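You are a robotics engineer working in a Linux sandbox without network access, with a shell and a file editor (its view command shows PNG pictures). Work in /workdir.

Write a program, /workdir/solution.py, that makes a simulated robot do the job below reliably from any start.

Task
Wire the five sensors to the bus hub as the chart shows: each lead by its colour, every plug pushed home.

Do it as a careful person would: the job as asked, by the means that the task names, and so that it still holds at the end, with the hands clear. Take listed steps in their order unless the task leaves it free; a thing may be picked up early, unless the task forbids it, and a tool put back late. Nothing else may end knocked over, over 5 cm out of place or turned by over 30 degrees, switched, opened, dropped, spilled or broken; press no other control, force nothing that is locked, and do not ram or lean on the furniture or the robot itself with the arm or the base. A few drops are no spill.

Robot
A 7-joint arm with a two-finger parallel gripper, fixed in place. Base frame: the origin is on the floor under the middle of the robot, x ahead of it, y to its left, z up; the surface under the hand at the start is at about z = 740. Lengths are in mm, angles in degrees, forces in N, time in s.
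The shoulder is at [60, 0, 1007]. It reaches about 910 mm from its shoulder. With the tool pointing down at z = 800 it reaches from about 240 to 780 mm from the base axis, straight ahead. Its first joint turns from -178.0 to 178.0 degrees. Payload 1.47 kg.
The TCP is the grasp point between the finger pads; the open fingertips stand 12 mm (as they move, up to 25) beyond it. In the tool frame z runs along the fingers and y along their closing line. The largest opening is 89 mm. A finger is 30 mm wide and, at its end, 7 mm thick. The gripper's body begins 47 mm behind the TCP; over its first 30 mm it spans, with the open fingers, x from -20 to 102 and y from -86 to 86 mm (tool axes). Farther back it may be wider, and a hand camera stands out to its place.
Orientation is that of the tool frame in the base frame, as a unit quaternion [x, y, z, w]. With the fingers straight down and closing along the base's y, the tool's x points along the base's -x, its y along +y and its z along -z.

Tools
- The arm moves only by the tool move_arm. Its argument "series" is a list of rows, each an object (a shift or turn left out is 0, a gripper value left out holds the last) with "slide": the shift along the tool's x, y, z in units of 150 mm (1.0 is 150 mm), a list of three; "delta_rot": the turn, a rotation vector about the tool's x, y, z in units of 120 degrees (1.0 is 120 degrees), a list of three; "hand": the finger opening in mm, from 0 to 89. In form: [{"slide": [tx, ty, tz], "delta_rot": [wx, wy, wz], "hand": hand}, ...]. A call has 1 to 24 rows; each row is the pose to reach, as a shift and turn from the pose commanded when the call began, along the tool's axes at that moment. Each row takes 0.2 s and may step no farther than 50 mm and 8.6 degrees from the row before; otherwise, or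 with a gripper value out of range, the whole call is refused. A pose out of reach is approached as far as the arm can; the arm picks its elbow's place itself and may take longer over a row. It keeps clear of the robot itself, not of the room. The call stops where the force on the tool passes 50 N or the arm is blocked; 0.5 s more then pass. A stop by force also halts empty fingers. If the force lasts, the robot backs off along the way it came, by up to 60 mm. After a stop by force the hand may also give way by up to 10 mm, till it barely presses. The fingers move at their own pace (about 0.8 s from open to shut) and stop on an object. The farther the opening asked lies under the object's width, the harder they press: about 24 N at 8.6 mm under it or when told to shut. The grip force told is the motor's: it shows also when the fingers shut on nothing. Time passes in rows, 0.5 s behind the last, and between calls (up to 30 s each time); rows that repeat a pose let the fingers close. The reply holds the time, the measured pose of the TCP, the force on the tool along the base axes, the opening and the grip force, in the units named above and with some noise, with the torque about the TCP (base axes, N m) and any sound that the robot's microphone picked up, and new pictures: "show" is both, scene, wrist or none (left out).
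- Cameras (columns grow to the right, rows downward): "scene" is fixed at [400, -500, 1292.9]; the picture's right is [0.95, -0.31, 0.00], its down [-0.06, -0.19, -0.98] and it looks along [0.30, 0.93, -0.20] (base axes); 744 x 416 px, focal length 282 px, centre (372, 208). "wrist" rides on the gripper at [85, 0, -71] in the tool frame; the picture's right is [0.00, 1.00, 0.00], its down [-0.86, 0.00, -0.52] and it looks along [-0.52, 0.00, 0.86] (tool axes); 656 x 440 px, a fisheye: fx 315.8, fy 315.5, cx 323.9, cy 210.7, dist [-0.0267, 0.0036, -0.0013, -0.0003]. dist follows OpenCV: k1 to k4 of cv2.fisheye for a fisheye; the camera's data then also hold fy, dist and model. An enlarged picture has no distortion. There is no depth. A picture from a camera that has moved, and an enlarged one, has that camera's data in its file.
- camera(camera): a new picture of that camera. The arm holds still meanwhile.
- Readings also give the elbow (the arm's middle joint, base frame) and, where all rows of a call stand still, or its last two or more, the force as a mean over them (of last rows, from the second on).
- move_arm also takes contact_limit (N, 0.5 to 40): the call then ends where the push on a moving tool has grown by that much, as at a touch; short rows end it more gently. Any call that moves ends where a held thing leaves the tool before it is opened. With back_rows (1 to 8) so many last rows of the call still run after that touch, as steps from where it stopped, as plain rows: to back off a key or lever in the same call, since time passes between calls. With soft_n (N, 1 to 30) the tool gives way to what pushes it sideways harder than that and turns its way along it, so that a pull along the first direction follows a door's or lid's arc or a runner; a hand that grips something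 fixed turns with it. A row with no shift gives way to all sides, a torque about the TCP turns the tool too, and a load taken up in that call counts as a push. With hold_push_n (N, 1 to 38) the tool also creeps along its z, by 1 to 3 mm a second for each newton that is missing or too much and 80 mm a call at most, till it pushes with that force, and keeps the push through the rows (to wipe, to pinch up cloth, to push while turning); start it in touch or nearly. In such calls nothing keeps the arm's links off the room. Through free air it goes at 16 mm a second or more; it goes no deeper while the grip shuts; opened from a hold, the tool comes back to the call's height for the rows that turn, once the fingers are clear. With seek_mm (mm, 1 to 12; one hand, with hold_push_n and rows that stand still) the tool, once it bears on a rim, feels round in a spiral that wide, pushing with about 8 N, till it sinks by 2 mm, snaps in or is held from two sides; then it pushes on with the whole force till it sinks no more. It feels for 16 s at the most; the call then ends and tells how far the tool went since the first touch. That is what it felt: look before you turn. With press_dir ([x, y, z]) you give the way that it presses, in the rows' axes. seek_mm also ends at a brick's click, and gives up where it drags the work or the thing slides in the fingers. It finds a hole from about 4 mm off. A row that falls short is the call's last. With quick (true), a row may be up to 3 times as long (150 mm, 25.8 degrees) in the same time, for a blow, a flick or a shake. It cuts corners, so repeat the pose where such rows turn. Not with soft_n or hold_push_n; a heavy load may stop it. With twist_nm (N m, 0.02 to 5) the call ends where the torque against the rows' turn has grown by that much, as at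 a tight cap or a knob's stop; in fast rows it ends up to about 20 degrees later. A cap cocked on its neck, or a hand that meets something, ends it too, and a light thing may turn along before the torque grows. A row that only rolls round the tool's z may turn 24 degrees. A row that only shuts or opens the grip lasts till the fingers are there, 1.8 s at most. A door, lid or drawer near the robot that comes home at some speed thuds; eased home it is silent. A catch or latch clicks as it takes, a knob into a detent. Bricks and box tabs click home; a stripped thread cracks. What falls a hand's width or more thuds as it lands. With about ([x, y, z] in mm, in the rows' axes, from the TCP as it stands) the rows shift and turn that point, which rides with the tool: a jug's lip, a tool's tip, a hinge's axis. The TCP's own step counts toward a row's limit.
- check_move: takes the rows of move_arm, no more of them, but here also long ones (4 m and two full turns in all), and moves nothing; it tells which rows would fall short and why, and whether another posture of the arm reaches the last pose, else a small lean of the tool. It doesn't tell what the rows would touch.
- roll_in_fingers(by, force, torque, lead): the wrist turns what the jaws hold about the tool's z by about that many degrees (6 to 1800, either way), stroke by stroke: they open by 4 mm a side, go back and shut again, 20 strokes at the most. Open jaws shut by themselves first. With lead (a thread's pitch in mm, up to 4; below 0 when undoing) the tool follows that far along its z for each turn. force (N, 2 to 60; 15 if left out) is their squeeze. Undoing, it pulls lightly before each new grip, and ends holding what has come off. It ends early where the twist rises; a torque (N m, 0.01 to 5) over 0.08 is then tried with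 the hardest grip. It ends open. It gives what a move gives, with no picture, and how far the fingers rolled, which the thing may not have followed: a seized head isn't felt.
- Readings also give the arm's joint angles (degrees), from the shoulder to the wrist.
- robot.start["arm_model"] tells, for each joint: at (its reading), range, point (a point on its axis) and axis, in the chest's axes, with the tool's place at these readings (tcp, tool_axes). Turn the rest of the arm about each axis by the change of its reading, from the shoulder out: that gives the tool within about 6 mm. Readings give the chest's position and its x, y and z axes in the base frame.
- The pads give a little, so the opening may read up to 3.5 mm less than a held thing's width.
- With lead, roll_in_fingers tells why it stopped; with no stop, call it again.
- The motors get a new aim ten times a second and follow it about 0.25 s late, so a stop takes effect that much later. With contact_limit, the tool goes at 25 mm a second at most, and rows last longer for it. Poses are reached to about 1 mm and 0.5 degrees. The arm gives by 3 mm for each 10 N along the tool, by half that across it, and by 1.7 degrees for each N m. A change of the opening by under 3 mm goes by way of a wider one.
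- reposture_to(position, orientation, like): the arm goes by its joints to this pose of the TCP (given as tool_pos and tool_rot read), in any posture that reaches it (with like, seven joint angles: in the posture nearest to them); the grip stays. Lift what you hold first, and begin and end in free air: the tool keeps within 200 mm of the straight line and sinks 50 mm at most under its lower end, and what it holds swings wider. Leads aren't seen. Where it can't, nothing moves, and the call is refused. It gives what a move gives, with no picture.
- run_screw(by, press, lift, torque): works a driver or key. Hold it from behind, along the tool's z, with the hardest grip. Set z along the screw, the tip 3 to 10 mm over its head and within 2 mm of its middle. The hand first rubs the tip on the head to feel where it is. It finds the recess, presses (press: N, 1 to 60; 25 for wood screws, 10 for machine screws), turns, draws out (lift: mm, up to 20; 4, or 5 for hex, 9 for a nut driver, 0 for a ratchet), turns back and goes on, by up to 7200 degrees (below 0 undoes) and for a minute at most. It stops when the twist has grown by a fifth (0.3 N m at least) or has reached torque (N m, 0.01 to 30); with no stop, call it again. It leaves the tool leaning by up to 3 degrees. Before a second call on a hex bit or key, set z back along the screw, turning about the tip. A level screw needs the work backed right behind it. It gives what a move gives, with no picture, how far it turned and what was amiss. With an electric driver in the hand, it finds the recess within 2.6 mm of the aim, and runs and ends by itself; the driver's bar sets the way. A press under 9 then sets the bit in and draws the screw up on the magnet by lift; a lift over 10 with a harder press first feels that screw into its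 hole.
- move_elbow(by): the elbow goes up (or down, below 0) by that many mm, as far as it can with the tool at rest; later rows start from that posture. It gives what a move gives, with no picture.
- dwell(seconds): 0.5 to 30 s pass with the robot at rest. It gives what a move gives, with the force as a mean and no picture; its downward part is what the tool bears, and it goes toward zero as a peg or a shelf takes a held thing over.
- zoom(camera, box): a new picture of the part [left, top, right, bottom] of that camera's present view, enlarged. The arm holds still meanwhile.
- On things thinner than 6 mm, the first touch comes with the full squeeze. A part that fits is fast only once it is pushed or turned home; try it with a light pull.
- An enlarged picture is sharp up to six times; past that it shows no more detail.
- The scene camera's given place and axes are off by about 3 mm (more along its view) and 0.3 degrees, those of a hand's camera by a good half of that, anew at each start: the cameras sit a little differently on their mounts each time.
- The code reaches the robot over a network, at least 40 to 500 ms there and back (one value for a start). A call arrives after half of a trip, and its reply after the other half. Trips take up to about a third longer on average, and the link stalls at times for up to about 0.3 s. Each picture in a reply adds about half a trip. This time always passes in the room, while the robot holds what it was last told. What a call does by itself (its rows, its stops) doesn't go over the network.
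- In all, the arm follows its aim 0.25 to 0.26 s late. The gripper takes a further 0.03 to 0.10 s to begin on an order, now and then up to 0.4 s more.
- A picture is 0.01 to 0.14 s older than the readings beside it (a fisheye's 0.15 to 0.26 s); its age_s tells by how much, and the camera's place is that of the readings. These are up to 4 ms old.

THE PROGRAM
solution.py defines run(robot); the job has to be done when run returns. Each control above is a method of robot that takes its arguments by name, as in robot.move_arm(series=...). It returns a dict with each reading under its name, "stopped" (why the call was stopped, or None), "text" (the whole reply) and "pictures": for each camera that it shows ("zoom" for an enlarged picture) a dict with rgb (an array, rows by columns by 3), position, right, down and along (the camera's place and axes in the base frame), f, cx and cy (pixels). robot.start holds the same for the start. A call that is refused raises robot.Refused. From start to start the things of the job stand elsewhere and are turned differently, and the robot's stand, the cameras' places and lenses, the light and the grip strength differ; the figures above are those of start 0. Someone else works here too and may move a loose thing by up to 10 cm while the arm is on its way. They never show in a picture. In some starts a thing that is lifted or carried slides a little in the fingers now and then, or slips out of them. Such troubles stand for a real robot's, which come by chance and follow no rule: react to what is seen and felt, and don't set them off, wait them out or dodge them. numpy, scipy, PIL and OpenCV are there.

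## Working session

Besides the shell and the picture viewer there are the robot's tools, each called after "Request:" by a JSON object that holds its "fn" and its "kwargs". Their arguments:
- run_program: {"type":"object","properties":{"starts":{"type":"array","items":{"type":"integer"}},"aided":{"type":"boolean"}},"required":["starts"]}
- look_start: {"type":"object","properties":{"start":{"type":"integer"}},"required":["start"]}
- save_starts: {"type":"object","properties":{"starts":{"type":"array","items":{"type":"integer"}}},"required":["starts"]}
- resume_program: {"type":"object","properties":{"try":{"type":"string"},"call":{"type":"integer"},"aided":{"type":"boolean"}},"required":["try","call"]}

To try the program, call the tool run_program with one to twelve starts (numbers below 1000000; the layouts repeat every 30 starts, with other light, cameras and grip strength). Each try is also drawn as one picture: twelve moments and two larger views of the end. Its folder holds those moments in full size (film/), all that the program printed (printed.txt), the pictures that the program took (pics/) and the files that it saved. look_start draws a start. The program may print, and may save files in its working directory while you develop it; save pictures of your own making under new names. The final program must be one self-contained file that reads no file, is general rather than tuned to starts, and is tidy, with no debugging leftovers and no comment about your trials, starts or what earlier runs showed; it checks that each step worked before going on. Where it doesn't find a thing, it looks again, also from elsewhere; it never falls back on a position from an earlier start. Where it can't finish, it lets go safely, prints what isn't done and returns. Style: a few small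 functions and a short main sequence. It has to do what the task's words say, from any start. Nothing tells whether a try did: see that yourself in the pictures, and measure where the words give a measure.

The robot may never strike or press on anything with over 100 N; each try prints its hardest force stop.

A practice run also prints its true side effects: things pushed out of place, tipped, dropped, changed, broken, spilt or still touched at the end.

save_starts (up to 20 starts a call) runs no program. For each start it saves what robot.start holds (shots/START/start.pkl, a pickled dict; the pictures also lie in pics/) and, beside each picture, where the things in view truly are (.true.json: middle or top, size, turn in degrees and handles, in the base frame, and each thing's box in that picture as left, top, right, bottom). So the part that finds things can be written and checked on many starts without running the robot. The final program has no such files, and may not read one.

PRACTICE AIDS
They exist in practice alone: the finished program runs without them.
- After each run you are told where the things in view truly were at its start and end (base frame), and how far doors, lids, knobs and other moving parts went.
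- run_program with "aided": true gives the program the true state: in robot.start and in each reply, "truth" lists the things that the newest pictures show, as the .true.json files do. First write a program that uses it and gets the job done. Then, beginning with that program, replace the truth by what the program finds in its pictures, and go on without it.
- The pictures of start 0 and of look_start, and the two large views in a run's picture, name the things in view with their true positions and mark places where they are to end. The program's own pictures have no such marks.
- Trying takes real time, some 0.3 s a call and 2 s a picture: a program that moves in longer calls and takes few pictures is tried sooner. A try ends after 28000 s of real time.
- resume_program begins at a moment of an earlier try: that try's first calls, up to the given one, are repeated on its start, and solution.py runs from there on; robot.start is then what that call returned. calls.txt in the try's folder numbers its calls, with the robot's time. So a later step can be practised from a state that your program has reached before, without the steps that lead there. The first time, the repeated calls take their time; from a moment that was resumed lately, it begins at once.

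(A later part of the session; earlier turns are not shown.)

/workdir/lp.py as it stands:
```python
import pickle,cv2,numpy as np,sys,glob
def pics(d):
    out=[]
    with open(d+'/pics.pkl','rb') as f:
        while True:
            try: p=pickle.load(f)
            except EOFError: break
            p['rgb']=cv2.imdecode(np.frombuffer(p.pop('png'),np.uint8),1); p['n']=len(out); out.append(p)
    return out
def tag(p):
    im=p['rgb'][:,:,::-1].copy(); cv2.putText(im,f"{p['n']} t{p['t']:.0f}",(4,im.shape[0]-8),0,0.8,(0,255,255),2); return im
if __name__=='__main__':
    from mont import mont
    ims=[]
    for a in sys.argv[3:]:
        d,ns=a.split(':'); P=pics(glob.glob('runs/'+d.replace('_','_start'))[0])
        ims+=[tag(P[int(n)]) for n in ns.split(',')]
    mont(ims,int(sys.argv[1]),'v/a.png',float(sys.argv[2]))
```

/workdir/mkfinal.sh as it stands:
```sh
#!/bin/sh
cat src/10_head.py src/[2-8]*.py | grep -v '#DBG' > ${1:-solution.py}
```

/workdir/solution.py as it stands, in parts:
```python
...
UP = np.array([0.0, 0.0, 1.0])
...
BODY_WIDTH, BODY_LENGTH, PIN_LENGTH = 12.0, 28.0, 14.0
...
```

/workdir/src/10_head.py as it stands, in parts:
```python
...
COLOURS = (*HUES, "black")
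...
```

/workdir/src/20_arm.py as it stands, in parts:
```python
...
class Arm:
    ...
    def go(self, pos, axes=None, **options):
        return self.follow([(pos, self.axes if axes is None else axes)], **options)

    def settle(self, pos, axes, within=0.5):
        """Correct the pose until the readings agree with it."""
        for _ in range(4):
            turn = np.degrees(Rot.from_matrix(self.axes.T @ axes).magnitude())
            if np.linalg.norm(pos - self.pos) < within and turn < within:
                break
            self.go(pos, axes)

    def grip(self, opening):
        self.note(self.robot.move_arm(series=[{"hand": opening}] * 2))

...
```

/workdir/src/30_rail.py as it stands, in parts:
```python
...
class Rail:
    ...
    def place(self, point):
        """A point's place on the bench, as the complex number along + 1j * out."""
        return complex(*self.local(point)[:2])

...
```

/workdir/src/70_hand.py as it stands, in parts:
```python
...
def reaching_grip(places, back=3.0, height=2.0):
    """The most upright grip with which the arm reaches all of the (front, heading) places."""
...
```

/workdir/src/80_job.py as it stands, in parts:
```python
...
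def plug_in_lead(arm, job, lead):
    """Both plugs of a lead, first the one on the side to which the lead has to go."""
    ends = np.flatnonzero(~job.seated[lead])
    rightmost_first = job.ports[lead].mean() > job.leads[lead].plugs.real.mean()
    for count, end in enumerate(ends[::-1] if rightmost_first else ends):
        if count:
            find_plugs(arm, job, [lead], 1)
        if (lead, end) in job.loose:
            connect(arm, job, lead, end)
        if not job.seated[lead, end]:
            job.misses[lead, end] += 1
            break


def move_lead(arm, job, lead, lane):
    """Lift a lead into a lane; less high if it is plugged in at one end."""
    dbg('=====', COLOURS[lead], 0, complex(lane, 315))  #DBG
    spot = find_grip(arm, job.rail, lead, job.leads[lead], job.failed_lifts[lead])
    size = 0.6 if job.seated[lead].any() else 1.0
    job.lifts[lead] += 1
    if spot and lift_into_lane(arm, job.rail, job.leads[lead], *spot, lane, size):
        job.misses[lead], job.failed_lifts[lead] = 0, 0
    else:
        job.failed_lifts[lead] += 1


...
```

```bash
cd /workdir; python lp.py 1 1.0 021_180:8; ./mkfinal.sh; python lint.py solution.py; sed -n '1,225p' solution.py
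```

```text
unused top ['run']
Arm unused [] set()
Rail unused [] set()
Grip unused [] set()
Job unused [] set()
top_view unused {'layer'}
95 functions; longest [(23, 'spot_rail'), (24, 'loose_plugs'), (25, 'find_plugs'), (25, 'step_costs'), (26, 'lift_into_lane'), (27, 'fit_rail')]
"""Wire the five sensors to the bus hub as the chart behind the rail shows.

The hand's camera finds the rail, reads the chart and looks the bench over. Leads that lie in each
other's way are lifted apart by their bends; then each plug is gripped and pushed in until it snaps.
"""
from collections import namedtuple

import cv2
import numpy as np
from scipy import ndimage
from scipy.optimize import least_squares
from scipy.spatial.transform import Rotation as Rot

UP = np.array([0.0, 0.0, 1.0])
SHOULDER = np.array([60.0, 0.0, 1007.0])
NOMINAL_BENCH = 740.0

# The rail: each port's place along it from port 3, and the heights over the bench (mm).
PORTS = dict(zip("AB12345CDE", (-220, -150, -70, -35, 0, 35, 70, 150, 220, 290)))
PORT_HEIGHT, LABEL_HEIGHT, LABEL_BACK = 32.0, 55.9, 17.2
BENCH_EDGE = 388 + 333j

# A plug: a square body with a pin. Its place is the middle of the body's front face.
BODY_WIDTH, BODY_LENGTH, PIN_LENGTH = 12.0, 28.0, 14.0
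HUES = {"red": 27, "yellow": 85, "green": 177, "blue": 241}
COLOURS = (*HUES, "black")

# A cable: its width, its length from a plug to the bend, and each colour's darkness, redness and yellowness.
CABLE_WIDTH, LEG = 3.0, 215.0
CABLE_LOOKS = np.array([(0.55, 0.42, 0.25), (0.28, 0.09, 0.37), (0.46, -0.23, 0.08),
                        (0.45, -0.09, -0.32), (0.85, 0.02, 0.05)])

# The chart draws the rail to scale; the middle of the row of wires under its boxes, by the rail.
CHART_WIRES, CHART_LEAN, CHART_SCALE = (35, -161, 202), 28, 0.68

# The fingers, nearly shut: how far they stand beyond the TCP, and half their width.
FINGER_REACH, FINGER_HALF = 24.5, 15.0
AJAR, NARROW = 22.0, 15.0
CAMERA_MOUNT = np.array([85.0, 0.0, -71.0])

# From where the bench is looked over: along the rail, out from it, and the hand's turn.
SURVEY_VIEWS = ((180, 150, 180), (-110, 150, 180), (-110, 290, 180), (180, 290, 180),
                (35, 190, 180), (-270, 200, 200), (320, 200, 160))
MOST_MOVES, MOST_MISSES, MOST_LIFTS = 40, 4, 6


def ahead(heading):
    return np.array([np.cos(np.radians(heading)), np.sin(np.radians(heading)), 0.0])


def rightward(heading):
    return ahead(heading - 90)


def heading_of(vector):
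    return np.degrees(np.arctan2(vector[1], vector[0]))


def wrap(angle):
    return (angle + 180) % 360 - 180


def tool_axes(heading, pitch=0.0):
    """Fingers down with the camera facing along heading; pitch leans the fingertips forward."""
    down = np.column_stack([-ahead(heading), -rightward(heading), -UP])
    return Rot.from_rotvec(rightward(heading) * pitch, degrees=True).as_matrix() @ down


# ---------------------------------------------------------------- camera geometry

def camera_axes(cam):
    return np.array([cam["right"], cam["down"], cam["along"]], float)


def remounted(cam, error):
    """The picture with its camera shifted (mm) and turned (degrees) in the camera's own axes."""
    axes = camera_axes(cam)
    right, down, along = Rot.from_rotvec(error[3:], degrees=True).as_matrix() @ axes
    return dict(cam, position=cam["position"] + error[:3] @ axes, right=right, down=down, along=along)


def project(cam, points):
    x, y, z = np.moveaxis((np.asarray(points, float) - cam["position"]) @ camera_axes(cam).T, -1, 0)
    if cam.get("model") == "fisheye":
        radius = np.hypot(x, y) + 1e-9
        angle = np.arctan2(radius, z)
        scale = angle * np.polyval([*cam["dist"][::-1], 1], angle ** 2) / radius
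    else:
        scale = 1 / np.maximum(z, 1e-3)
    return np.stack([cam["cx"] + cam["f"] * x * scale, cam["cy"] + cam.get("fy", cam["f"]) * y * scale], -1)


def grid(origin, across, up, xs, ys):
    return origin + xs[None, :, None] * across + ys[:, None, None] * up


def sample(cam, image, points):
    """The image's values at a grid of points in the room."""
    uv = project(cam, points).astype(np.float32)
    return cv2.remap(image, uv[..., 0], uv[..., 1], cv2.INTER_LINEAR, borderMode=cv2.BORDER_REPLICATE)


def unhidden(cam, points):
    """Whether points show in a whole hand picture, clear of its rim and of the open gripper."""
    u, v = np.moveaxis(project(cam, points) - [cam["cx"], cam["cy"]], -1, 0)
    return (v > 4 - cam["cy"]) & (np.hypot(u, v) < 305) & ((v < 22) | (v < 110) & (abs(u) > 175))


def log_grey(cam):
    return np.log(cam["rgb"].mean(2).astype(np.float32) + 25)


def blur(image, sigma):
    return cv2.GaussianBlur(np.asarray(image, np.float32), (0, 0), sigma)


# ---------------------------------------------------------------- the arm

class Arm:
    """Moves the tool to poses in the base frame and takes pictures with the hand's camera."""

    def __init__(self, robot):
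        self.robot = robot
        self.mount_error = np.zeros(6)
        self.heard = ""
        self.note(robot.start)

    def note(self, reply):
        self.reply = reply
        self.pos = np.array(reply["tool_pos"], float)
        self.axes = Rot.from_quat(reply["tool_rot"]).as_matrix()
        self.force = np.array(reply.get("mean force", reply["ft_force"]), float)
        self.opening = reply["opening"]
        self.heard += " ".join(line for line in reply["text"].splitlines() if line.startswith("heard"))

    def rows(self, poses, step):
        """Rows that lead from the present pose through the poses along straight lines."""
        rows, pos, axes = [], self.pos, self.axes
        for next_pos, next_axes in poses:
            spin = Rot.from_matrix(axes.T @ next_axes).as_rotvec()
            count = int(max(np.linalg.norm(next_pos - pos) / step, np.degrees(np.linalg.norm(spin)) / 8)) + 1
            for part in np.arange(1, count + 1) / count:
                slide = self.axes.T @ (pos + part * (next_pos - pos) - self.pos)
                turn = (Rot.from_matrix(self.axes.T @ axes) * Rot.from_rotvec(part * spin)).as_rotvec(degrees=True)
                rows.append({"slide": (slide / 150).tolist(), "delta_rot": (turn / 120).tolist()})
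            pos, axes = next_pos, next_axes
        return rows

    def follow(self, poses, hand=None, step=45.0, **options):
        """Straight moves through the poses; true unless they were stopped."""
        for _ in range(6):
            rows = self.rows(poses, step)
            series = [row if hand is None else dict(row, hand=hand) for row in (rows + rows[-1:])[:24]]
            self.note(self.robot.move_arm(series=series, **options))
            if self.reply["stopped"] or len(rows) < 24:
                break
            poses = poses[-1:]
        return not self.reply["stopped"]

    def go(self, pos, axes=None, **options):
        return self.follow([(pos, self.axes if axes is None else axes)], **options)

    def settle(self, pos, axes, within=0.5):
        """Correct the pose until the readings agree with it."""
        for _ in range(4):
            turn = np.degrees(Rot.from_matrix(self.axes.T @ axes).magnitude())
            if np.linalg.norm(pos - self.pos) < within and turn < within:
                break
            self.go(pos, axes)

    def grip(self, opening):
        self.note(self.robot.move_arm(series=[{"hand": opening}] * 2))

    def look(self):
        self.note(self.robot.dwell(seconds=0.5))
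        return remounted(self.robot.camera(camera="wrist")["pictures"]["wrist"], self.mount_error)

    def zoom(self, cam, middle, half):
        """An enlarged picture of the part of the present view about a pixel."""
        size = np.array(cam["rgb"].shape[1::-1])
        middle = np.clip(middle, half, size - half)
        box = np.r_[middle - half, middle + half].astype(int).tolist()
        return remounted(self.robot.zoom(camera="wrist", box=box)["pictures"]["zoom"], self.mount_error)

    def travel(self, pos, axes):
        """Take the empty hand through free air to a pose, by the joints and with the elbow up; true if it does."""
        bearing = heading_of(pos - SHOULDER)
        like = [bearing, 20, 0, 100, 0, 65, wrap(bearing - heading_of(axes[:, 1]) + 270)]
        try:
            self.note(self.robot.reposture_to(position=pos.tolist(), like=like,
                                              orientation=Rot.from_matrix(axes).as_quat().tolist()))
        except self.robot.Refused:
            return False
        return not self.reply["stopped"]


def wrist_allows(pos, heading):
    """The hand's heading, turned a little where the last joint would be at its end."""
    twist = wrap(heading - heading_of(pos - SHOULDER))
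    return heading + np.copysign(max(0, 10 - abs(twist)), twist)


def view_over(arm, point, heading):
    """A picture from 200 mm straight above a point, with the hand turned another way if need be."""
    for turn in (0, 45, -45):
        axes = tool_axes(wrist_allows(point, heading + turn), -12)
        if arm.travel(point + 200 * UP - axes @ CAMERA_MOUNT, axes):
            break
    return arm.look()


def stretch(pos, axes):
    """How far the wrist is from the shoulder."""
    return np.linalg.norm(pos - 247 * axes[:, 2] - SHOULDER)

# ---------------------------------------------------------------- the rail

class Rail:
    """The rail's pose: port 3's mouth, and the heading in which plugs go in."""

    def __init__(self, origin, heading):
        self.origin, self.heading = np.array(origin, float), heading
        self.inward, self.along = ahead(heading), rightward(heading)

    def at(self, along, out, height):
```

View /workdir/v/a.png

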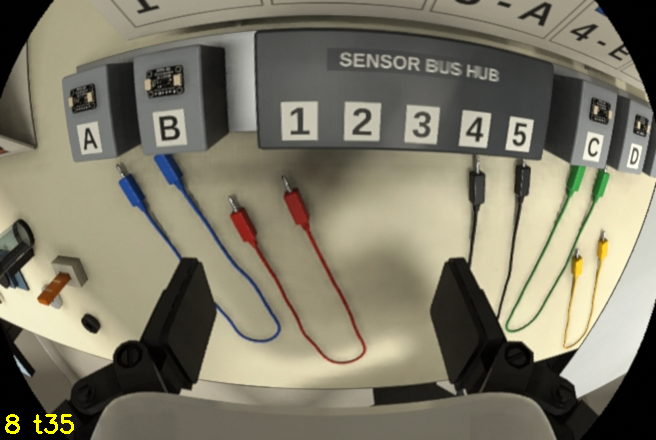

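```bash
cd /workdir; grep -n "zoom" runs/021_start180/log.txt | head -2; n=$(grep "pic .* zoom" runs/021_start180/log.txt | head -1 | awk '{print $3}'); python lp.py 2 1.0 021_180:$((n-1)),$n
cat > mkfinal.sh <<'E'
#!/bin/sh
cat src/10_head.py src/[2-8]*.py | grep -v '#DBG' | python -c "
import re,sys
print(re.sub(r'\n+(# -{20,} )', r'\n\n\n\1', sys.stdin.read()), end='')" > ${1:-solution.py}
E
./mkfinal.sh; python lint.py solution.py; sed -n '/the leads, seen from above/,/def cable_maps/p;/the order of the work/,/def outlines/p' solution.py; grep -nE "open\(|pickle|truth|dbg|DBG|start[0-9 ]|trial" solution.py
```

```text
36:41 pic 10 zoom
unused top ['run']
Arm unused [] set()
Rail unused [] set()
Grip unused [] set()
Job unused [] set()
top_view unused {'layer'}
95 functions; longest [(23, 'spot_rail'), (24, 'loose_plugs'), (25, 'find_plugs'), (25, 'step_costs'), (26, 'lift_into_lane'), (27, 'fit_rail')]
# ---------------------------------------------------------------- the leads, seen from above

Lead = namedtuple("Lead", "plugs mask points bend")
BENCH = np.arange(-410, 400) + 1j * np.arange(8, 420)[:, None]


def cable_maps(cam, distance):
# ---------------------------------------------------------------- the order of the work
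# A lead is plugged in only when it covers no loose one by it; till then leads are lifted into other lanes.
# For the planning, a lead is where it lies (first), in one of the lanes, or plugged in (last).

LANES = np.linspace(-265, 310, 16)
LANE_PLUGS = np.array([-45 + 110j, 45 + 110j])
LANE_SHAPE = np.array([-52 + 90j, 52 + 90j, -45 + 310j, 45 + 310j])
WAYS = np.exp(-2j * np.pi * np.arange(72) / 72)


def outlines(shapes):
```

View /workdir/v/a.png

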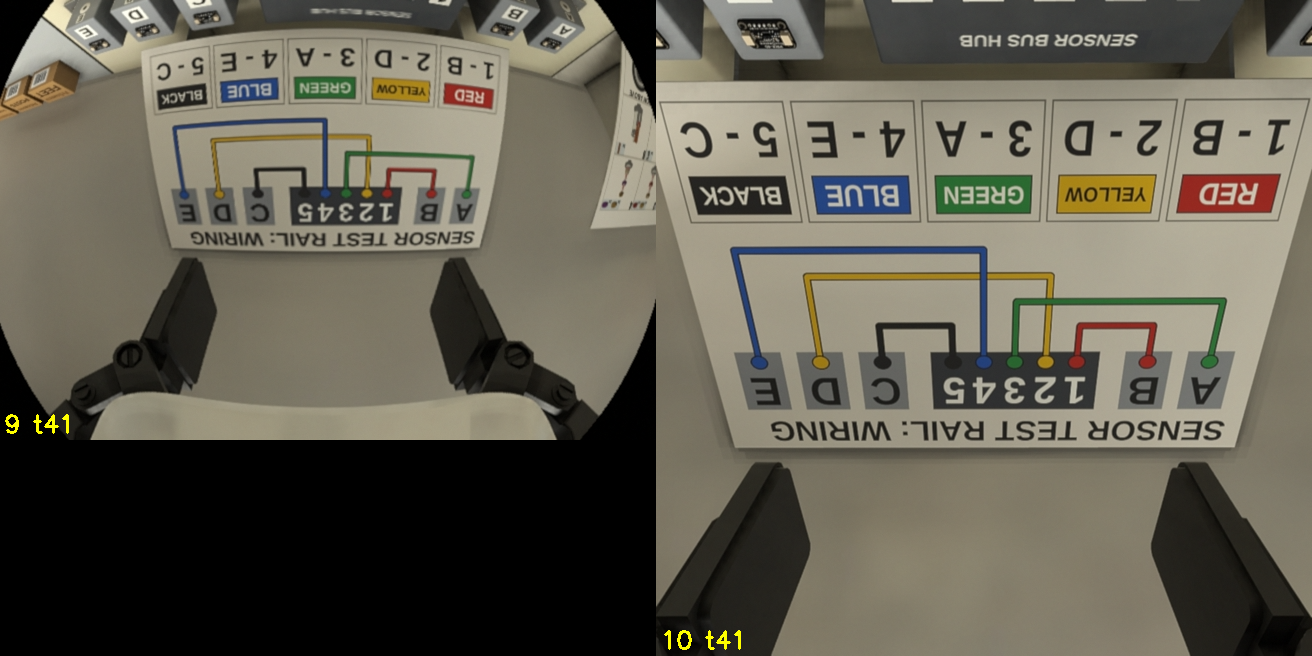

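```bash
cd /workdir; grep -h -o "'[^']*thud[^']*'" runs/019_start171/log.txt runs/022_start210/log.txt | sort | uniq -c; grep -h -o "'heard[^']*'" runs/02[12]_*/log.txt | sed -E 's/[0-9.]+/N/g' | sort | uniq -c
python - <<'E'
def sub(path, old, new):
    s=open(path).read(); assert s.count(old)==1, (path, old); open(path,'w').write(s.replace(old,new))
sub('src/20_arm.py','''        self.heard += " ".join(line for line in reply["text"].splitlines() if line.startswith("heard"))
''','''        sounds = " ".join(line for line in reply["text"].splitlines() if line.startswith("heard"))
        self.heard += sounds
        if "thud" in sounds:
            print("Something was heard to fall.")
''')
sub('src/80_job.py','''            job.misses[lead, end] += 1
            break
''','''            print(f"The {COLOURS[lead]} plug for port {job.chart[lead, end]} didn't go in at this attempt.")
            job.misses[lead, end] += 1
            break
''')
sub('src/80_job.py','''        job.failed_lifts[lead] += 1
''','''        print(f"The {COLOURS[lead]} lead didn't get to its lane at this attempt.")
        job.failed_lifts[lead] += 1
''')
sub('src/10_head.py','''BENCH_EDGE = 388 + 333j
''','''
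# A place on the bench is a complex number: along the rail + 1j * out from it. The bench's near right corner:
BENCH_EDGE = 388 + 333j
''')
sub('src/10_head.py','''MOST_MOVES, MOST_MISSES, MOST_LIFTS = 40, 4, 6''','''
# Limits: steps in all, misses with a plug before its lead is lifted, lifts of a lead before the others go first.
MOST_MOVES, MOST_MISSES, MOST_LIFTS = 40, 4, 6''')
sub('src/10_head.py','''# The fingers, nearly shut: how far they stand beyond the TCP, and half their width.
''','''# The fingers, nearly shut: how far they stand beyond the TCP, half their width, and two openings.
''')
sub('src/30_rail.py','''        """A point's place on the bench, as the complex number along + 1j * out."""
''','''        """A point's place on the bench."""
''')
E
./mkfinal.sh; python lint.py solution.py; awk 'length>120' solution.py; python -c "import solution"; sed -n '/the order of the work/,$p' solution.py | sed -n '20,330p'
```

```text
      4 'heard: thud'
    200 'heard: snap'
      3 'heard: thud'
unused top ['run']
Arm unused [] set()
Rail unused [] set()
Grip unused [] set()
Job unused [] set()
top_view unused {'layer'}
95 functions; longest [(23, 'spot_rail'), (24, 'loose_plugs'), (25, 'find_plugs'), (25, 'step_costs'), (26, 'lift_into_lane'), (27, 'fit_rail')]


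def plugged_shape(ports):
    """The corners of what a lead covers when it is plugged in at these places."""
    depth = np.sqrt(max((LEG + 15) ** 2 - np.ptp(ports) ** 2 / 4, 80 ** 2))
    return np.r_[ports, ports + 70j, ports.mean() + [-25, 25] + 1j * depth]


def holding_down(lead, other):
    """How much another lead hinders the lifting of one: by lying over it, or by lying at its bend."""
    touching = (lead.mask & ndimage.maximum_filter(other.mask, 7)).any()
    covered = np.sum(bridged(lead.mask) & ~lead.mask & other.mask) if touching else 0
    return min(covered / 25, 4) + np.clip((25 - abs(other.points - lead.bend).min()) / 10, 0, 1)


def step_costs(job, shapes, this):
    """What it costs to lift a lead, to lay it into a lane and to plug it in, for all places of all leads."""
    def spread(table, *leads):
        sizes = [len(shapes[k]) if k in leads else 1 for k in shapes]
        return np.einsum(np.float32(table), leads, sorted(leads)).reshape(sizes)

    lead, ports, own = job.leads[this], job.ports[this], shapes[this]
    plugs = [lead.plugs, *(LANES[:, None] + LANE_PLUGS), ports]
    lying = np.arange(len(own)) == 0
    plugged = np.r_[np.zeros(len(own) - 1), np.inf]
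    span = np.array([abs(ends[:, None] - ports).max() for ends in plugs])
    curled = abs(lead.plugs - lead.bend).min() < 120
    awkward = job.misses[this].sum() + 10 * (len(lead.plugs) < 2)
    lift = spread(plugged + 1 + 0.5 * job.lifts[this] + lying * 3 * curled, this)
    lay = spread(plugged + np.where(lying, np.inf, 0), this)
    plug = spread(plugged + (np.maximum(span - 335, 0) / 25) ** 2 + lying * awkward, this)
    for other in shapes.keys() - {this}:
        loose = np.arange(len(shapes[other])) < len(shapes[other]) - 1
        held = np.outer(lying, np.arange(len(loose)) == 0) * holding_down(lead, job.leads[other])
        covering = 3 * clash(np.maximum(own, own[-1]), shapes[other], 15)
        covered = 1.5 * clash(outlines(plugs), shapes[other], 30)
        lift = lift + spread(held, this, other)
        lay = lay + spread(clash(own, shapes[other], 8) * np.where(loose, 3, 0.15), this, other)
        plug = plug + spread(held + np.where(loose, covering, covered), this, other)
    return lift, lay, plug


def cheapest_step(job):
    """The first step of the cheapest way to plug in the leads that are loose at both ends."""
    shapes = {}
    for this, lead in job.leads.items():
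        later = [*(LANES[:, None] + LANE_SHAPE), plugged_shape(job.ports[this])]
        shapes[this] = outlines([lead.points] + ([] if job.seated[this].any() else later))
    costs = {this: (axis, *step_costs(job, shapes, this))
             for axis, this in enumerate(shapes) if not job.seated[this].any()}
    to_go = np.full([len(places) for places in shapes.values()], np.inf, np.float32)
    to_go.flat[-1] = 0
    for _ in range(8):
        for axis, lift, lay, plug in costs.values():
            by_lane = lift + (lay + to_go).min(axis, keepdims=True)
            to_go = np.minimum(to_go, np.minimum(by_lane, plug + to_go.take([-1], axis)))
    steps = []
    for this, (axis, lift, lay, plug) in costs.items():
        moved = tuple(slice(None) if k == axis else 0 for k in range(to_go.ndim))
        steps += [(cost, this, lane) for cost, lane in zip(lift.flat[0] + (lay[moved] + to_go[moved])[1:-1], LANES)]
        steps.append((plug.flat[0] + to_go[moved][-1], this, None))
    return min(steps, key=lambda step: step[0])[1:]


def next_step(job):
    """A lead, and the lane to lift it into or None to plug it in; None if nothing more can be done.
    A lead that is in at one end comes first, and is lifted if its other plug can't be seen or got in."""
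    untouched = any(not job.seated[lead].any() for lead in job.leads)
    for lead, end in np.argwhere(~job.seated & job.seated[:, ::-1]):
        if (lead, end) in job.loose and job.misses[lead, end] < MOST_MISSES + job.failed_lifts[lead]:
            return lead, None
        if job.lifts[lead] < MOST_LIFTS or not untouched:
            return lead, job.ports[lead].mean()
    return cheapest_step(job) if untouched else None


# ---------------------------------------------------------------- handling a plug

CARRY_HEIGHT = 68.0


class Grip:
    """How the hand holds a plug: camera ahead of the pin, the fingertips leaning forward by pitch,
    so far back from the body's front and so high over its underside."""

    def __init__(self, pitch, back, height):
        self.pitch = pitch
        sin, cos = np.sin(np.radians(pitch)), np.cos(np.radians(pitch))
        self.back = FINGER_REACH * sin + FINGER_HALF * cos + back
        self.above = FINGER_REACH * cos + FINGER_HALF * sin + height - BODY_WIDTH / 2

    def pose(self, front, heading):
        """The tool's pose for a plug whose body's front is at front."""
        return front - self.back * ahead(heading) + self.above * UP, tool_axes(heading + 180, -self.pitch)

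    def front(self, arm):
        """Where the held plug's front is."""
        return arm.pos + self.back * ahead(heading_of(arm.axes[:, 1]) + 90) - self.above * UP


def reaching_grip(places, back=3.0, height=2.0):
    """The most upright grip with which the arm reaches all of the (front, heading) places."""
    for pitch in (5, 10, 15, 20):
        grip = Grip(pitch, back, height)
        if all(stretch(*grip.pose(front + 40 * UP, heading)) < 700 for front, heading in places):
            break
    return grip


def holds_plug(arm):
    return abs(arm.opening - BODY_WIDTH) < 1.8


def reach_down(arm, pos, axes, opening):
    """Lower the fingers on both sides of a thing until they are there or touch; how high they stay."""
    if arm.go(pos + 50 * UP, axes, hand=opening):
        arm.settle(pos + 50 * UP, axes, within=1)
        if arm.go(pos + 16 * UP, axes, step=5, contact_limit=4):
            arm.settle(pos + 16 * UP, axes, within=0.8)
            arm.go(pos, axes, step=3, contact_limit=4)
    return arm.pos[2] - pos[2]


def take(arm, grip, front, heading, opening, leeway):
    """Grip a plug, if the fingers get to within leeway of their place; the grip is set to how it is held."""
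    if reach_down(arm, *grip.pose(front, heading), opening) > leeway:
        return False
    arm.grip(0)
    arm.heard = ""
    miss = front - grip.front(arm)
    grip.back, grip.above = grip.back + miss @ ahead(heading), grip.above - miss[2]
    return holds_plug(arm)


def let_go(arm, opening=AJAR):
    """Open the fingers no wider than needed and raise them."""
    if arm.opening < BODY_WIDTH + 5:
        arm.grip(opening)
    arm.go(arm.pos + 60 * UP, step=20)
    if abs(arm.opening - AJAR) > 2:
        arm.grip(AJAR)


def carry(arm, rail, grip, front, heading):
    """Lift the plug over the others and bring it over a place; false if it is lost or held back."""
    for place, axes in ((grip.front(arm), arm.axes), (front, grip.pose(front, heading)[1])):
        pos = grip.pose(place + (CARRY_HEIGHT - rail.local(place)[2]) * UP, heading_of(axes[:, 1]) + 90)[0]
        if not arm.go(pos, axes, step=25, contact_limit=7):
            return False
    arm.settle(pos, axes, within=1)
    return holds_plug(arm)


def lay_down(arm, rail, grip):
    """Lower the held plug where it is until it lies on the bench or on what is there."""
    drop = (BODY_WIDTH / 2 - rail.local(grip.front(arm))[2]) * UP
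    pos = arm.pos + drop
    if arm.go(pos + 12 * UP, step=5, contact_limit=5):
        arm.go(pos, step=3, contact_limit=4)


def stands_out(arm, rail, grip):
    """How far the held plug is from home."""
    return rail.local(grip.front(arm))[1]


def push_home(arm, rail, grip):
    """Push the held plug into the socket before it, feeling for the hole if need be; true if it snaps in."""
    if holds_plug(arm) and stands_out(arm, rail, grip) < PIN_LENGTH - 4.5:
        arm.go(arm.pos + (stands_out(arm, rail, grip) + 10) * rail.inward, step=3, contact_limit=16)
    if holds_plug(arm) and "snap" not in arm.heard:
        arm.note(arm.robot.move_arm(series=[{}] * 3, hold_push_n=18, seek_mm=5,
                                    press_dir=(arm.axes.T @ rail.inward).tolist()))
    arm.go(arm.pos + 0.15 * (arm.force @ rail.inward) * rail.inward)
    return "snap" in arm.heard


def plug_in(arm, rail, grip, port):
    """Lower the held plug before its port and push it home. One that jams aslant may settle
    in the socket and is gripped anew; if it still doesn't snap in, it is drawn out again."""
    def pose(gap):
        return grip.pose(rail.port(port) - gap * rail.inward, rail.heading)

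    for gap, step in ((PIN_LENGTH + 18, 5), (PIN_LENGTH + 11, 5), (PIN_LENGTH + 5, 5), (5, 3)):
        free = arm.go(*pose(gap), step=step, contact_limit=6)
        if not free and gap < PIN_LENGTH + 18:
            break
    for attempt in range(3):
        if attempt:
            arm.grip(BODY_WIDTH + 4)
            arm.go(*pose(stands_out(arm, rail, grip)))
            arm.grip(0)
        if push_home(arm, rail, grip):
            return True
        if not holds_plug(arm) or stands_out(arm, rail, grip) > PIN_LENGTH - 5:
            break
    if holds_plug(arm):
        arm.go(arm.pos - 32 * rail.inward, step=5)
    return False


def in_the_way(cam, clutter, middle, heading, opening):
    """How much clutter (square mm) lies between and under fingers that come down at a place."""
    xs = np.arange(-opening / 2 - 15, opening / 2 + 15.1)
    shown = sample(cam, clutter, grid(middle, rightward(heading), ahead(heading), xs, np.arange(-16, 17.0)))
    return (shown * np.where(abs(xs) <= opening / 2 + 8, 1, 0.3)).sum()


def clearest_grip(cam, clutter, plug):
    """The least trouble from clutter with which a plug can be gripped, with that opening and setback."""
    return min((in_the_way(cam, clutter, plug.middle - (1 + back) * ahead(plug.heading), plug.heading, opening)
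                + 2 * back + AJAR - opening, opening, back) for opening in (AJAR, NARROW + 2) for back in (3, 7, 11))


def look_down_on(arm, rail, colour, plug):
    """From straight above a plug: the picture, the plug, its cable and all else; None if it isn't there."""
    cam = view_over(arm, plug.middle, plug.heading + 180)
    shown = colour_maps(cam, 200)[colour]
    along, out, _ = rail.local(plug.middle)
    seen = loose_plugs(cam, shown, rail, (along - 20, along + 20, out - 20, out + 20), 0.5)
    seen = [other for other in seen if np.linalg.norm(other.middle - plug.middle) < 10]
    if not seen:
        return None
    plug, clutter = seen[0], edge_map(cam)
    cable = trace_cable(cam, shown, plug, 12)
    paint_out(cam, clutter, plug.middle, plug.heading, (BODY_LENGTH + 6, BODY_WIDTH + 5, BODY_WIDTH))
    paint_out(cam, clutter, plug.middle, plug.heading, (BODY_LENGTH + 2 * PIN_LENGTH + 6, 12, 4))
    for point, heading in cable:
        paint_out(cam, clutter, point, heading, (14, 10, 4))
    return cam, plug, cable, clutter


# ---------------------------------------------------------------- handling a cable

HANG_HEIGHT, NEAREST_REACH = 320.0, 255.0


def holding_pose(point, axes):
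    """The pose with the fingertips at a point, leaning outward as far as is needed to reach it."""
    for lean in range(0, 45, 5):
        leaning = Rot.from_rotvec(rightward(heading_of(point - SHOULDER)) * lean, degrees=True).as_matrix() @ axes
        pos = point - (FINGER_REACH - CABLE_WIDTH / 2) * leaning[:, 2]
        if stretch(pos, leaning) < 690:
            break
    return pos, leaning


def holds_cable(arm):
    return abs(arm.opening - CABLE_WIDTH) < 1.5


def pinch(arm, point, heading):
    """Grip a cable that runs along heading, on the bench or drooping over its edge."""
    pos, axes = holding_pose(point - 3 * UP, tool_axes(heading))
    if reach_down(arm, pos, axes, NARROW) > 15:
        return False
    if not arm.reply["stopped"]:
        arm.go(pos - 10 * UP, axes, step=3, contact_limit=4)
    arm.go(arm.pos + 0.7 * UP)
    arm.grip(0)
    return holds_cable(arm)


def tug_free(arm, rail, cam, plug, cable, clutter, attempt):
    """Draw a plug that the fingers can't get at to a clear place, by its cable."""
    def trouble(shift):
        place = plug.middle + shift
        there = in_the_way(cam, clutter, place, plug.heading, AJAR + 10) + 10 * max(45 - rail.local(place)[1], 0)
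        return there + 0.3 * (np.linalg.norm(shift) + in_the_way(cam, clutter, place - shift / 2, plug.heading, 0))

    shift = min((side * rightward(plug.heading) - back * ahead(plug.heading)
                 for side in (-45, -25, 0, 25, 45) for back in (0, 25, 50) if side or back > 25), key=trouble)
    costs = [in_the_way(cam, clutter, *spot, NARROW) + 6 * step for step, spot in enumerate(cable)]
    point, heading = cable[1 + np.argsort(costs[1:])[3 * attempt % 9]]
    if pinch(arm, point - 2.5 * UP, heading + 180) and arm.go(arm.pos + 5 * UP, step=5, contact_limit=4):
        arm.go(arm.pos + 1.15 * shift, step=5, contact_limit=4)
    let_go(arm, NARROW)


def find_grip(arm, rail, this, lead, attempt):
    """From above a lead's bend: where to grip it, and the heading from there into the bend; None if nowhere."""
    bend = rail.on_bench(lead.bend, CABLE_WIDTH / 2)
    outward = heading_of(bend)
    cam = view_over(arm, bend + max(NEAREST_REACH + 40 - np.hypot(*bend[:2]), 0) * ahead(outward), outward + 90)
    places = lead.bend + np.arange(-80, 81) + 1j * np.arange(-80, 81)[:, None]
    spots = [(cost, rail.on_bench(spot, CABLE_WIDTH / 2), rail.heading - 90 - np.degrees(np.angle(inward)))
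             for cost, spot, inward in grip_spots(places, top_view([cam], rail, places, 200), this, lead.bend)]
    spots = sorted((spot for spot in spots if np.hypot(*spot[1][:2]) > NEAREST_REACH), key=lambda spot: spot[0])
    for _ in range(attempt % 3):
        spots = [spot for spot in spots if np.linalg.norm(spot[1] - spots[0][1]) > 15] or spots
    return spots[0][1:] if spots else None


def lift_into_lane(arm, rail, lead, point, heading, lane, size):
    """Lift a lead by its bend until its plugs hang free, and lay it down with its plugs toward the rail.
    A size under 1 makes the whole swing smaller."""
    def spare_turn(side):
        twist = (heading + side - heading_of(point - SHOULDER)) % 360
        swing = wrap(heading_of(over - SHOULDER) - heading_of(point - SHOULDER))
        return min(180 - abs(twist - 180), 180 - abs(twist + wrap(rail.heading - heading) - swing - 180), 30)

    over = rail.at(lane, 130, size * HANG_HEIGHT)
    way = rail.on_bench(lead.plugs.mean(), CABLE_WIDTH / 2) - point
    rise = [point + part * way + size * height * UP
            for part, height in ((0, 30), (0.15, 140), (0.55, 230), (0.6, HANG_HEIGHT))]
    arc = [rail.at(lane, 65 + size * 250 * np.sin(angle), 8 + size * 240 * np.cos(angle))
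           for angle in np.radians(range(0, 91, 15))]
    side = max((90, -90), key=spare_turn)
    first, last = tool_axes(heading + side), tool_axes(rail.heading + side)
    done = arm.travel(*holding_pose(point + 110 * UP, first)) and pinch(arm, point, heading + side)
    if done:
```

```bash
cd /workdir; python - <<'E'
def sub(path, old, new):
    s=open(path).read(); assert s.count(old)==1, (path, old); open(path,'w').write(s.replace(old,new))
sub('src/70_hand.py','''    if arm.opening < BODY_WIDTH + 5:
        arm.grip(opening)
    arm.go(arm.pos + 60 * UP, step=20)
''','''    arm.grip(max(opening, arm.opening + 4))
    arm.go(arm.pos + 60 * UP, step=20)
''')
sub('src/70_hand.py','def reaching_grip(places, back=3.0, height=2.0):','def reaching_grip(places, back, height=2.0):')
sub('src/20_arm.py','def settle(self, pos, axes, within=0.5):','def settle(self, pos, axes, within):')
E
./mkfinal.sh; python lint.py solution.py; grep -n "settle(\|reaching_grip(" solution.py; python -c "import solution"; sed -n '/^# -* the job/,$p' solution.py | tail -75; cp solution.py final_v1.py; md5sum solution.py
```

```text
unused top ['run']
Arm unused [] set()
Rail unused [] set()
Grip unused [] set()
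Job unused [] set()
top_view unused {'layer'}
95 functions; longest [(23, 'spot_rail'), (24, 'loose_plugs'), (25, 'find_plugs'), (25, 'step_costs'), (26, 'lift_into_lane'), (27, 'fit_rail')]
170:    def settle(self, pos, axes, within):
702:def reaching_grip(places, back, height=2.0):
718:        arm.settle(pos + 50 * UP, axes, within=1)
720:            arm.settle(pos + 16 * UP, axes, within=0.8)
750:    arm.settle(pos, axes, within=1)
996:    grip = reaching_grip([source, target], back, height)
1044:    grip = reaching_grip([(front, rail.heading)], 6)
        if (lead, end) in job.loose:
            connect(arm, job, lead, end)
        if not job.seated[lead, end]:
            print(f"The {COLOURS[lead]} plug for port {job.chart[lead, end]} didn't go in at this attempt.")
            job.misses[lead, end] += 1
            break


def move_lead(arm, job, lead, lane):
    """Lift a lead into a lane; less high if it is plugged in at one end."""
    spot = find_grip(arm, job.rail, lead, job.leads[lead], job.failed_lifts[lead])
    size = 0.6 if job.seated[lead].any() else 1.0
    job.lifts[lead] += 1
    if spot and lift_into_lane(arm, job.rail, job.leads[lead], *spot, lane, size):
        job.misses[lead], job.failed_lifts[lead] = 0, 0
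    else:
        print(f"The {COLOURS[lead]} lead didn't get to its lane at this attempt.")
        job.failed_lifts[lead] += 1


def check_port(arm, job, lead, end):
    """Whether a port has its plug, home. One that stands out, or is in doubt, is gripped and pushed."""
    def seen_gap():
        return plug_at_port(view_from(arm, rail, PORTS[port], 95, 135, 180, -10), COLOURS[lead], rail, port)

    rail, port = job.rail, job.chart[lead, end]
    gap = seen_gap()
    if gap is None and not job.seated[lead, end]:
        return False
    if gap is not None and gap < 1.5 and job.seated[lead, end]:
        return True
    front = rail.port(port) - (gap or 0) * rail.inward
    grip = reaching_grip([(front, rail.heading)], 6)
    held = take(arm, grip, front, rail.heading, AJAR, 4)
    snapped = held and push_home(arm, rail, grip)
    let_go(arm)
    return snapped or held and (seen_gap() or 0) < 2


def check_ports(arm, job, keys):
    """Correct what is known of these ports; true if any was not as thought."""
    before = job.seated.copy()
    for key in keys:
        job.seated[key] = check_port(arm, job, *key)
    return (job.seated != before).any()


def wire_up(arm, job):
    """Look, and do the next step, until all plugs have snapped in and are then seen to be home."""
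    for _ in range(MOST_MOVES):
        survey(arm, job)
        step = next_step(job)
        if step is None:
            break
        lead, lane = step
        if lane is None:
            plug_in_lead(arm, job, lead)
        else:
            move_lead(arm, job, lead, lane)
        if job.seated.all() and not check_ports(arm, job, np.ndindex(job.seated.shape)):
            break


def run(robot):
    arm = Arm(robot)
    rail = find_rail(arm)
    chart = rail and read_chart(arm, rail)
    if not chart:
        print("Not done: no lead is plugged in, as the", "chart can't be read." if rail else "rail isn't found.")
        return
    job = Job(rail, chart)
    arm.grip(AJAR)
    wire_up(arm, job)
    arm.go(arm.pos + 80 * UP)
    print("Not done: " + ", ".join(job.undone()) if job.undone() else "All ten plugs are home.")
9a7f6020fd0b8dddcf54b6975118a48b  solution.py
```

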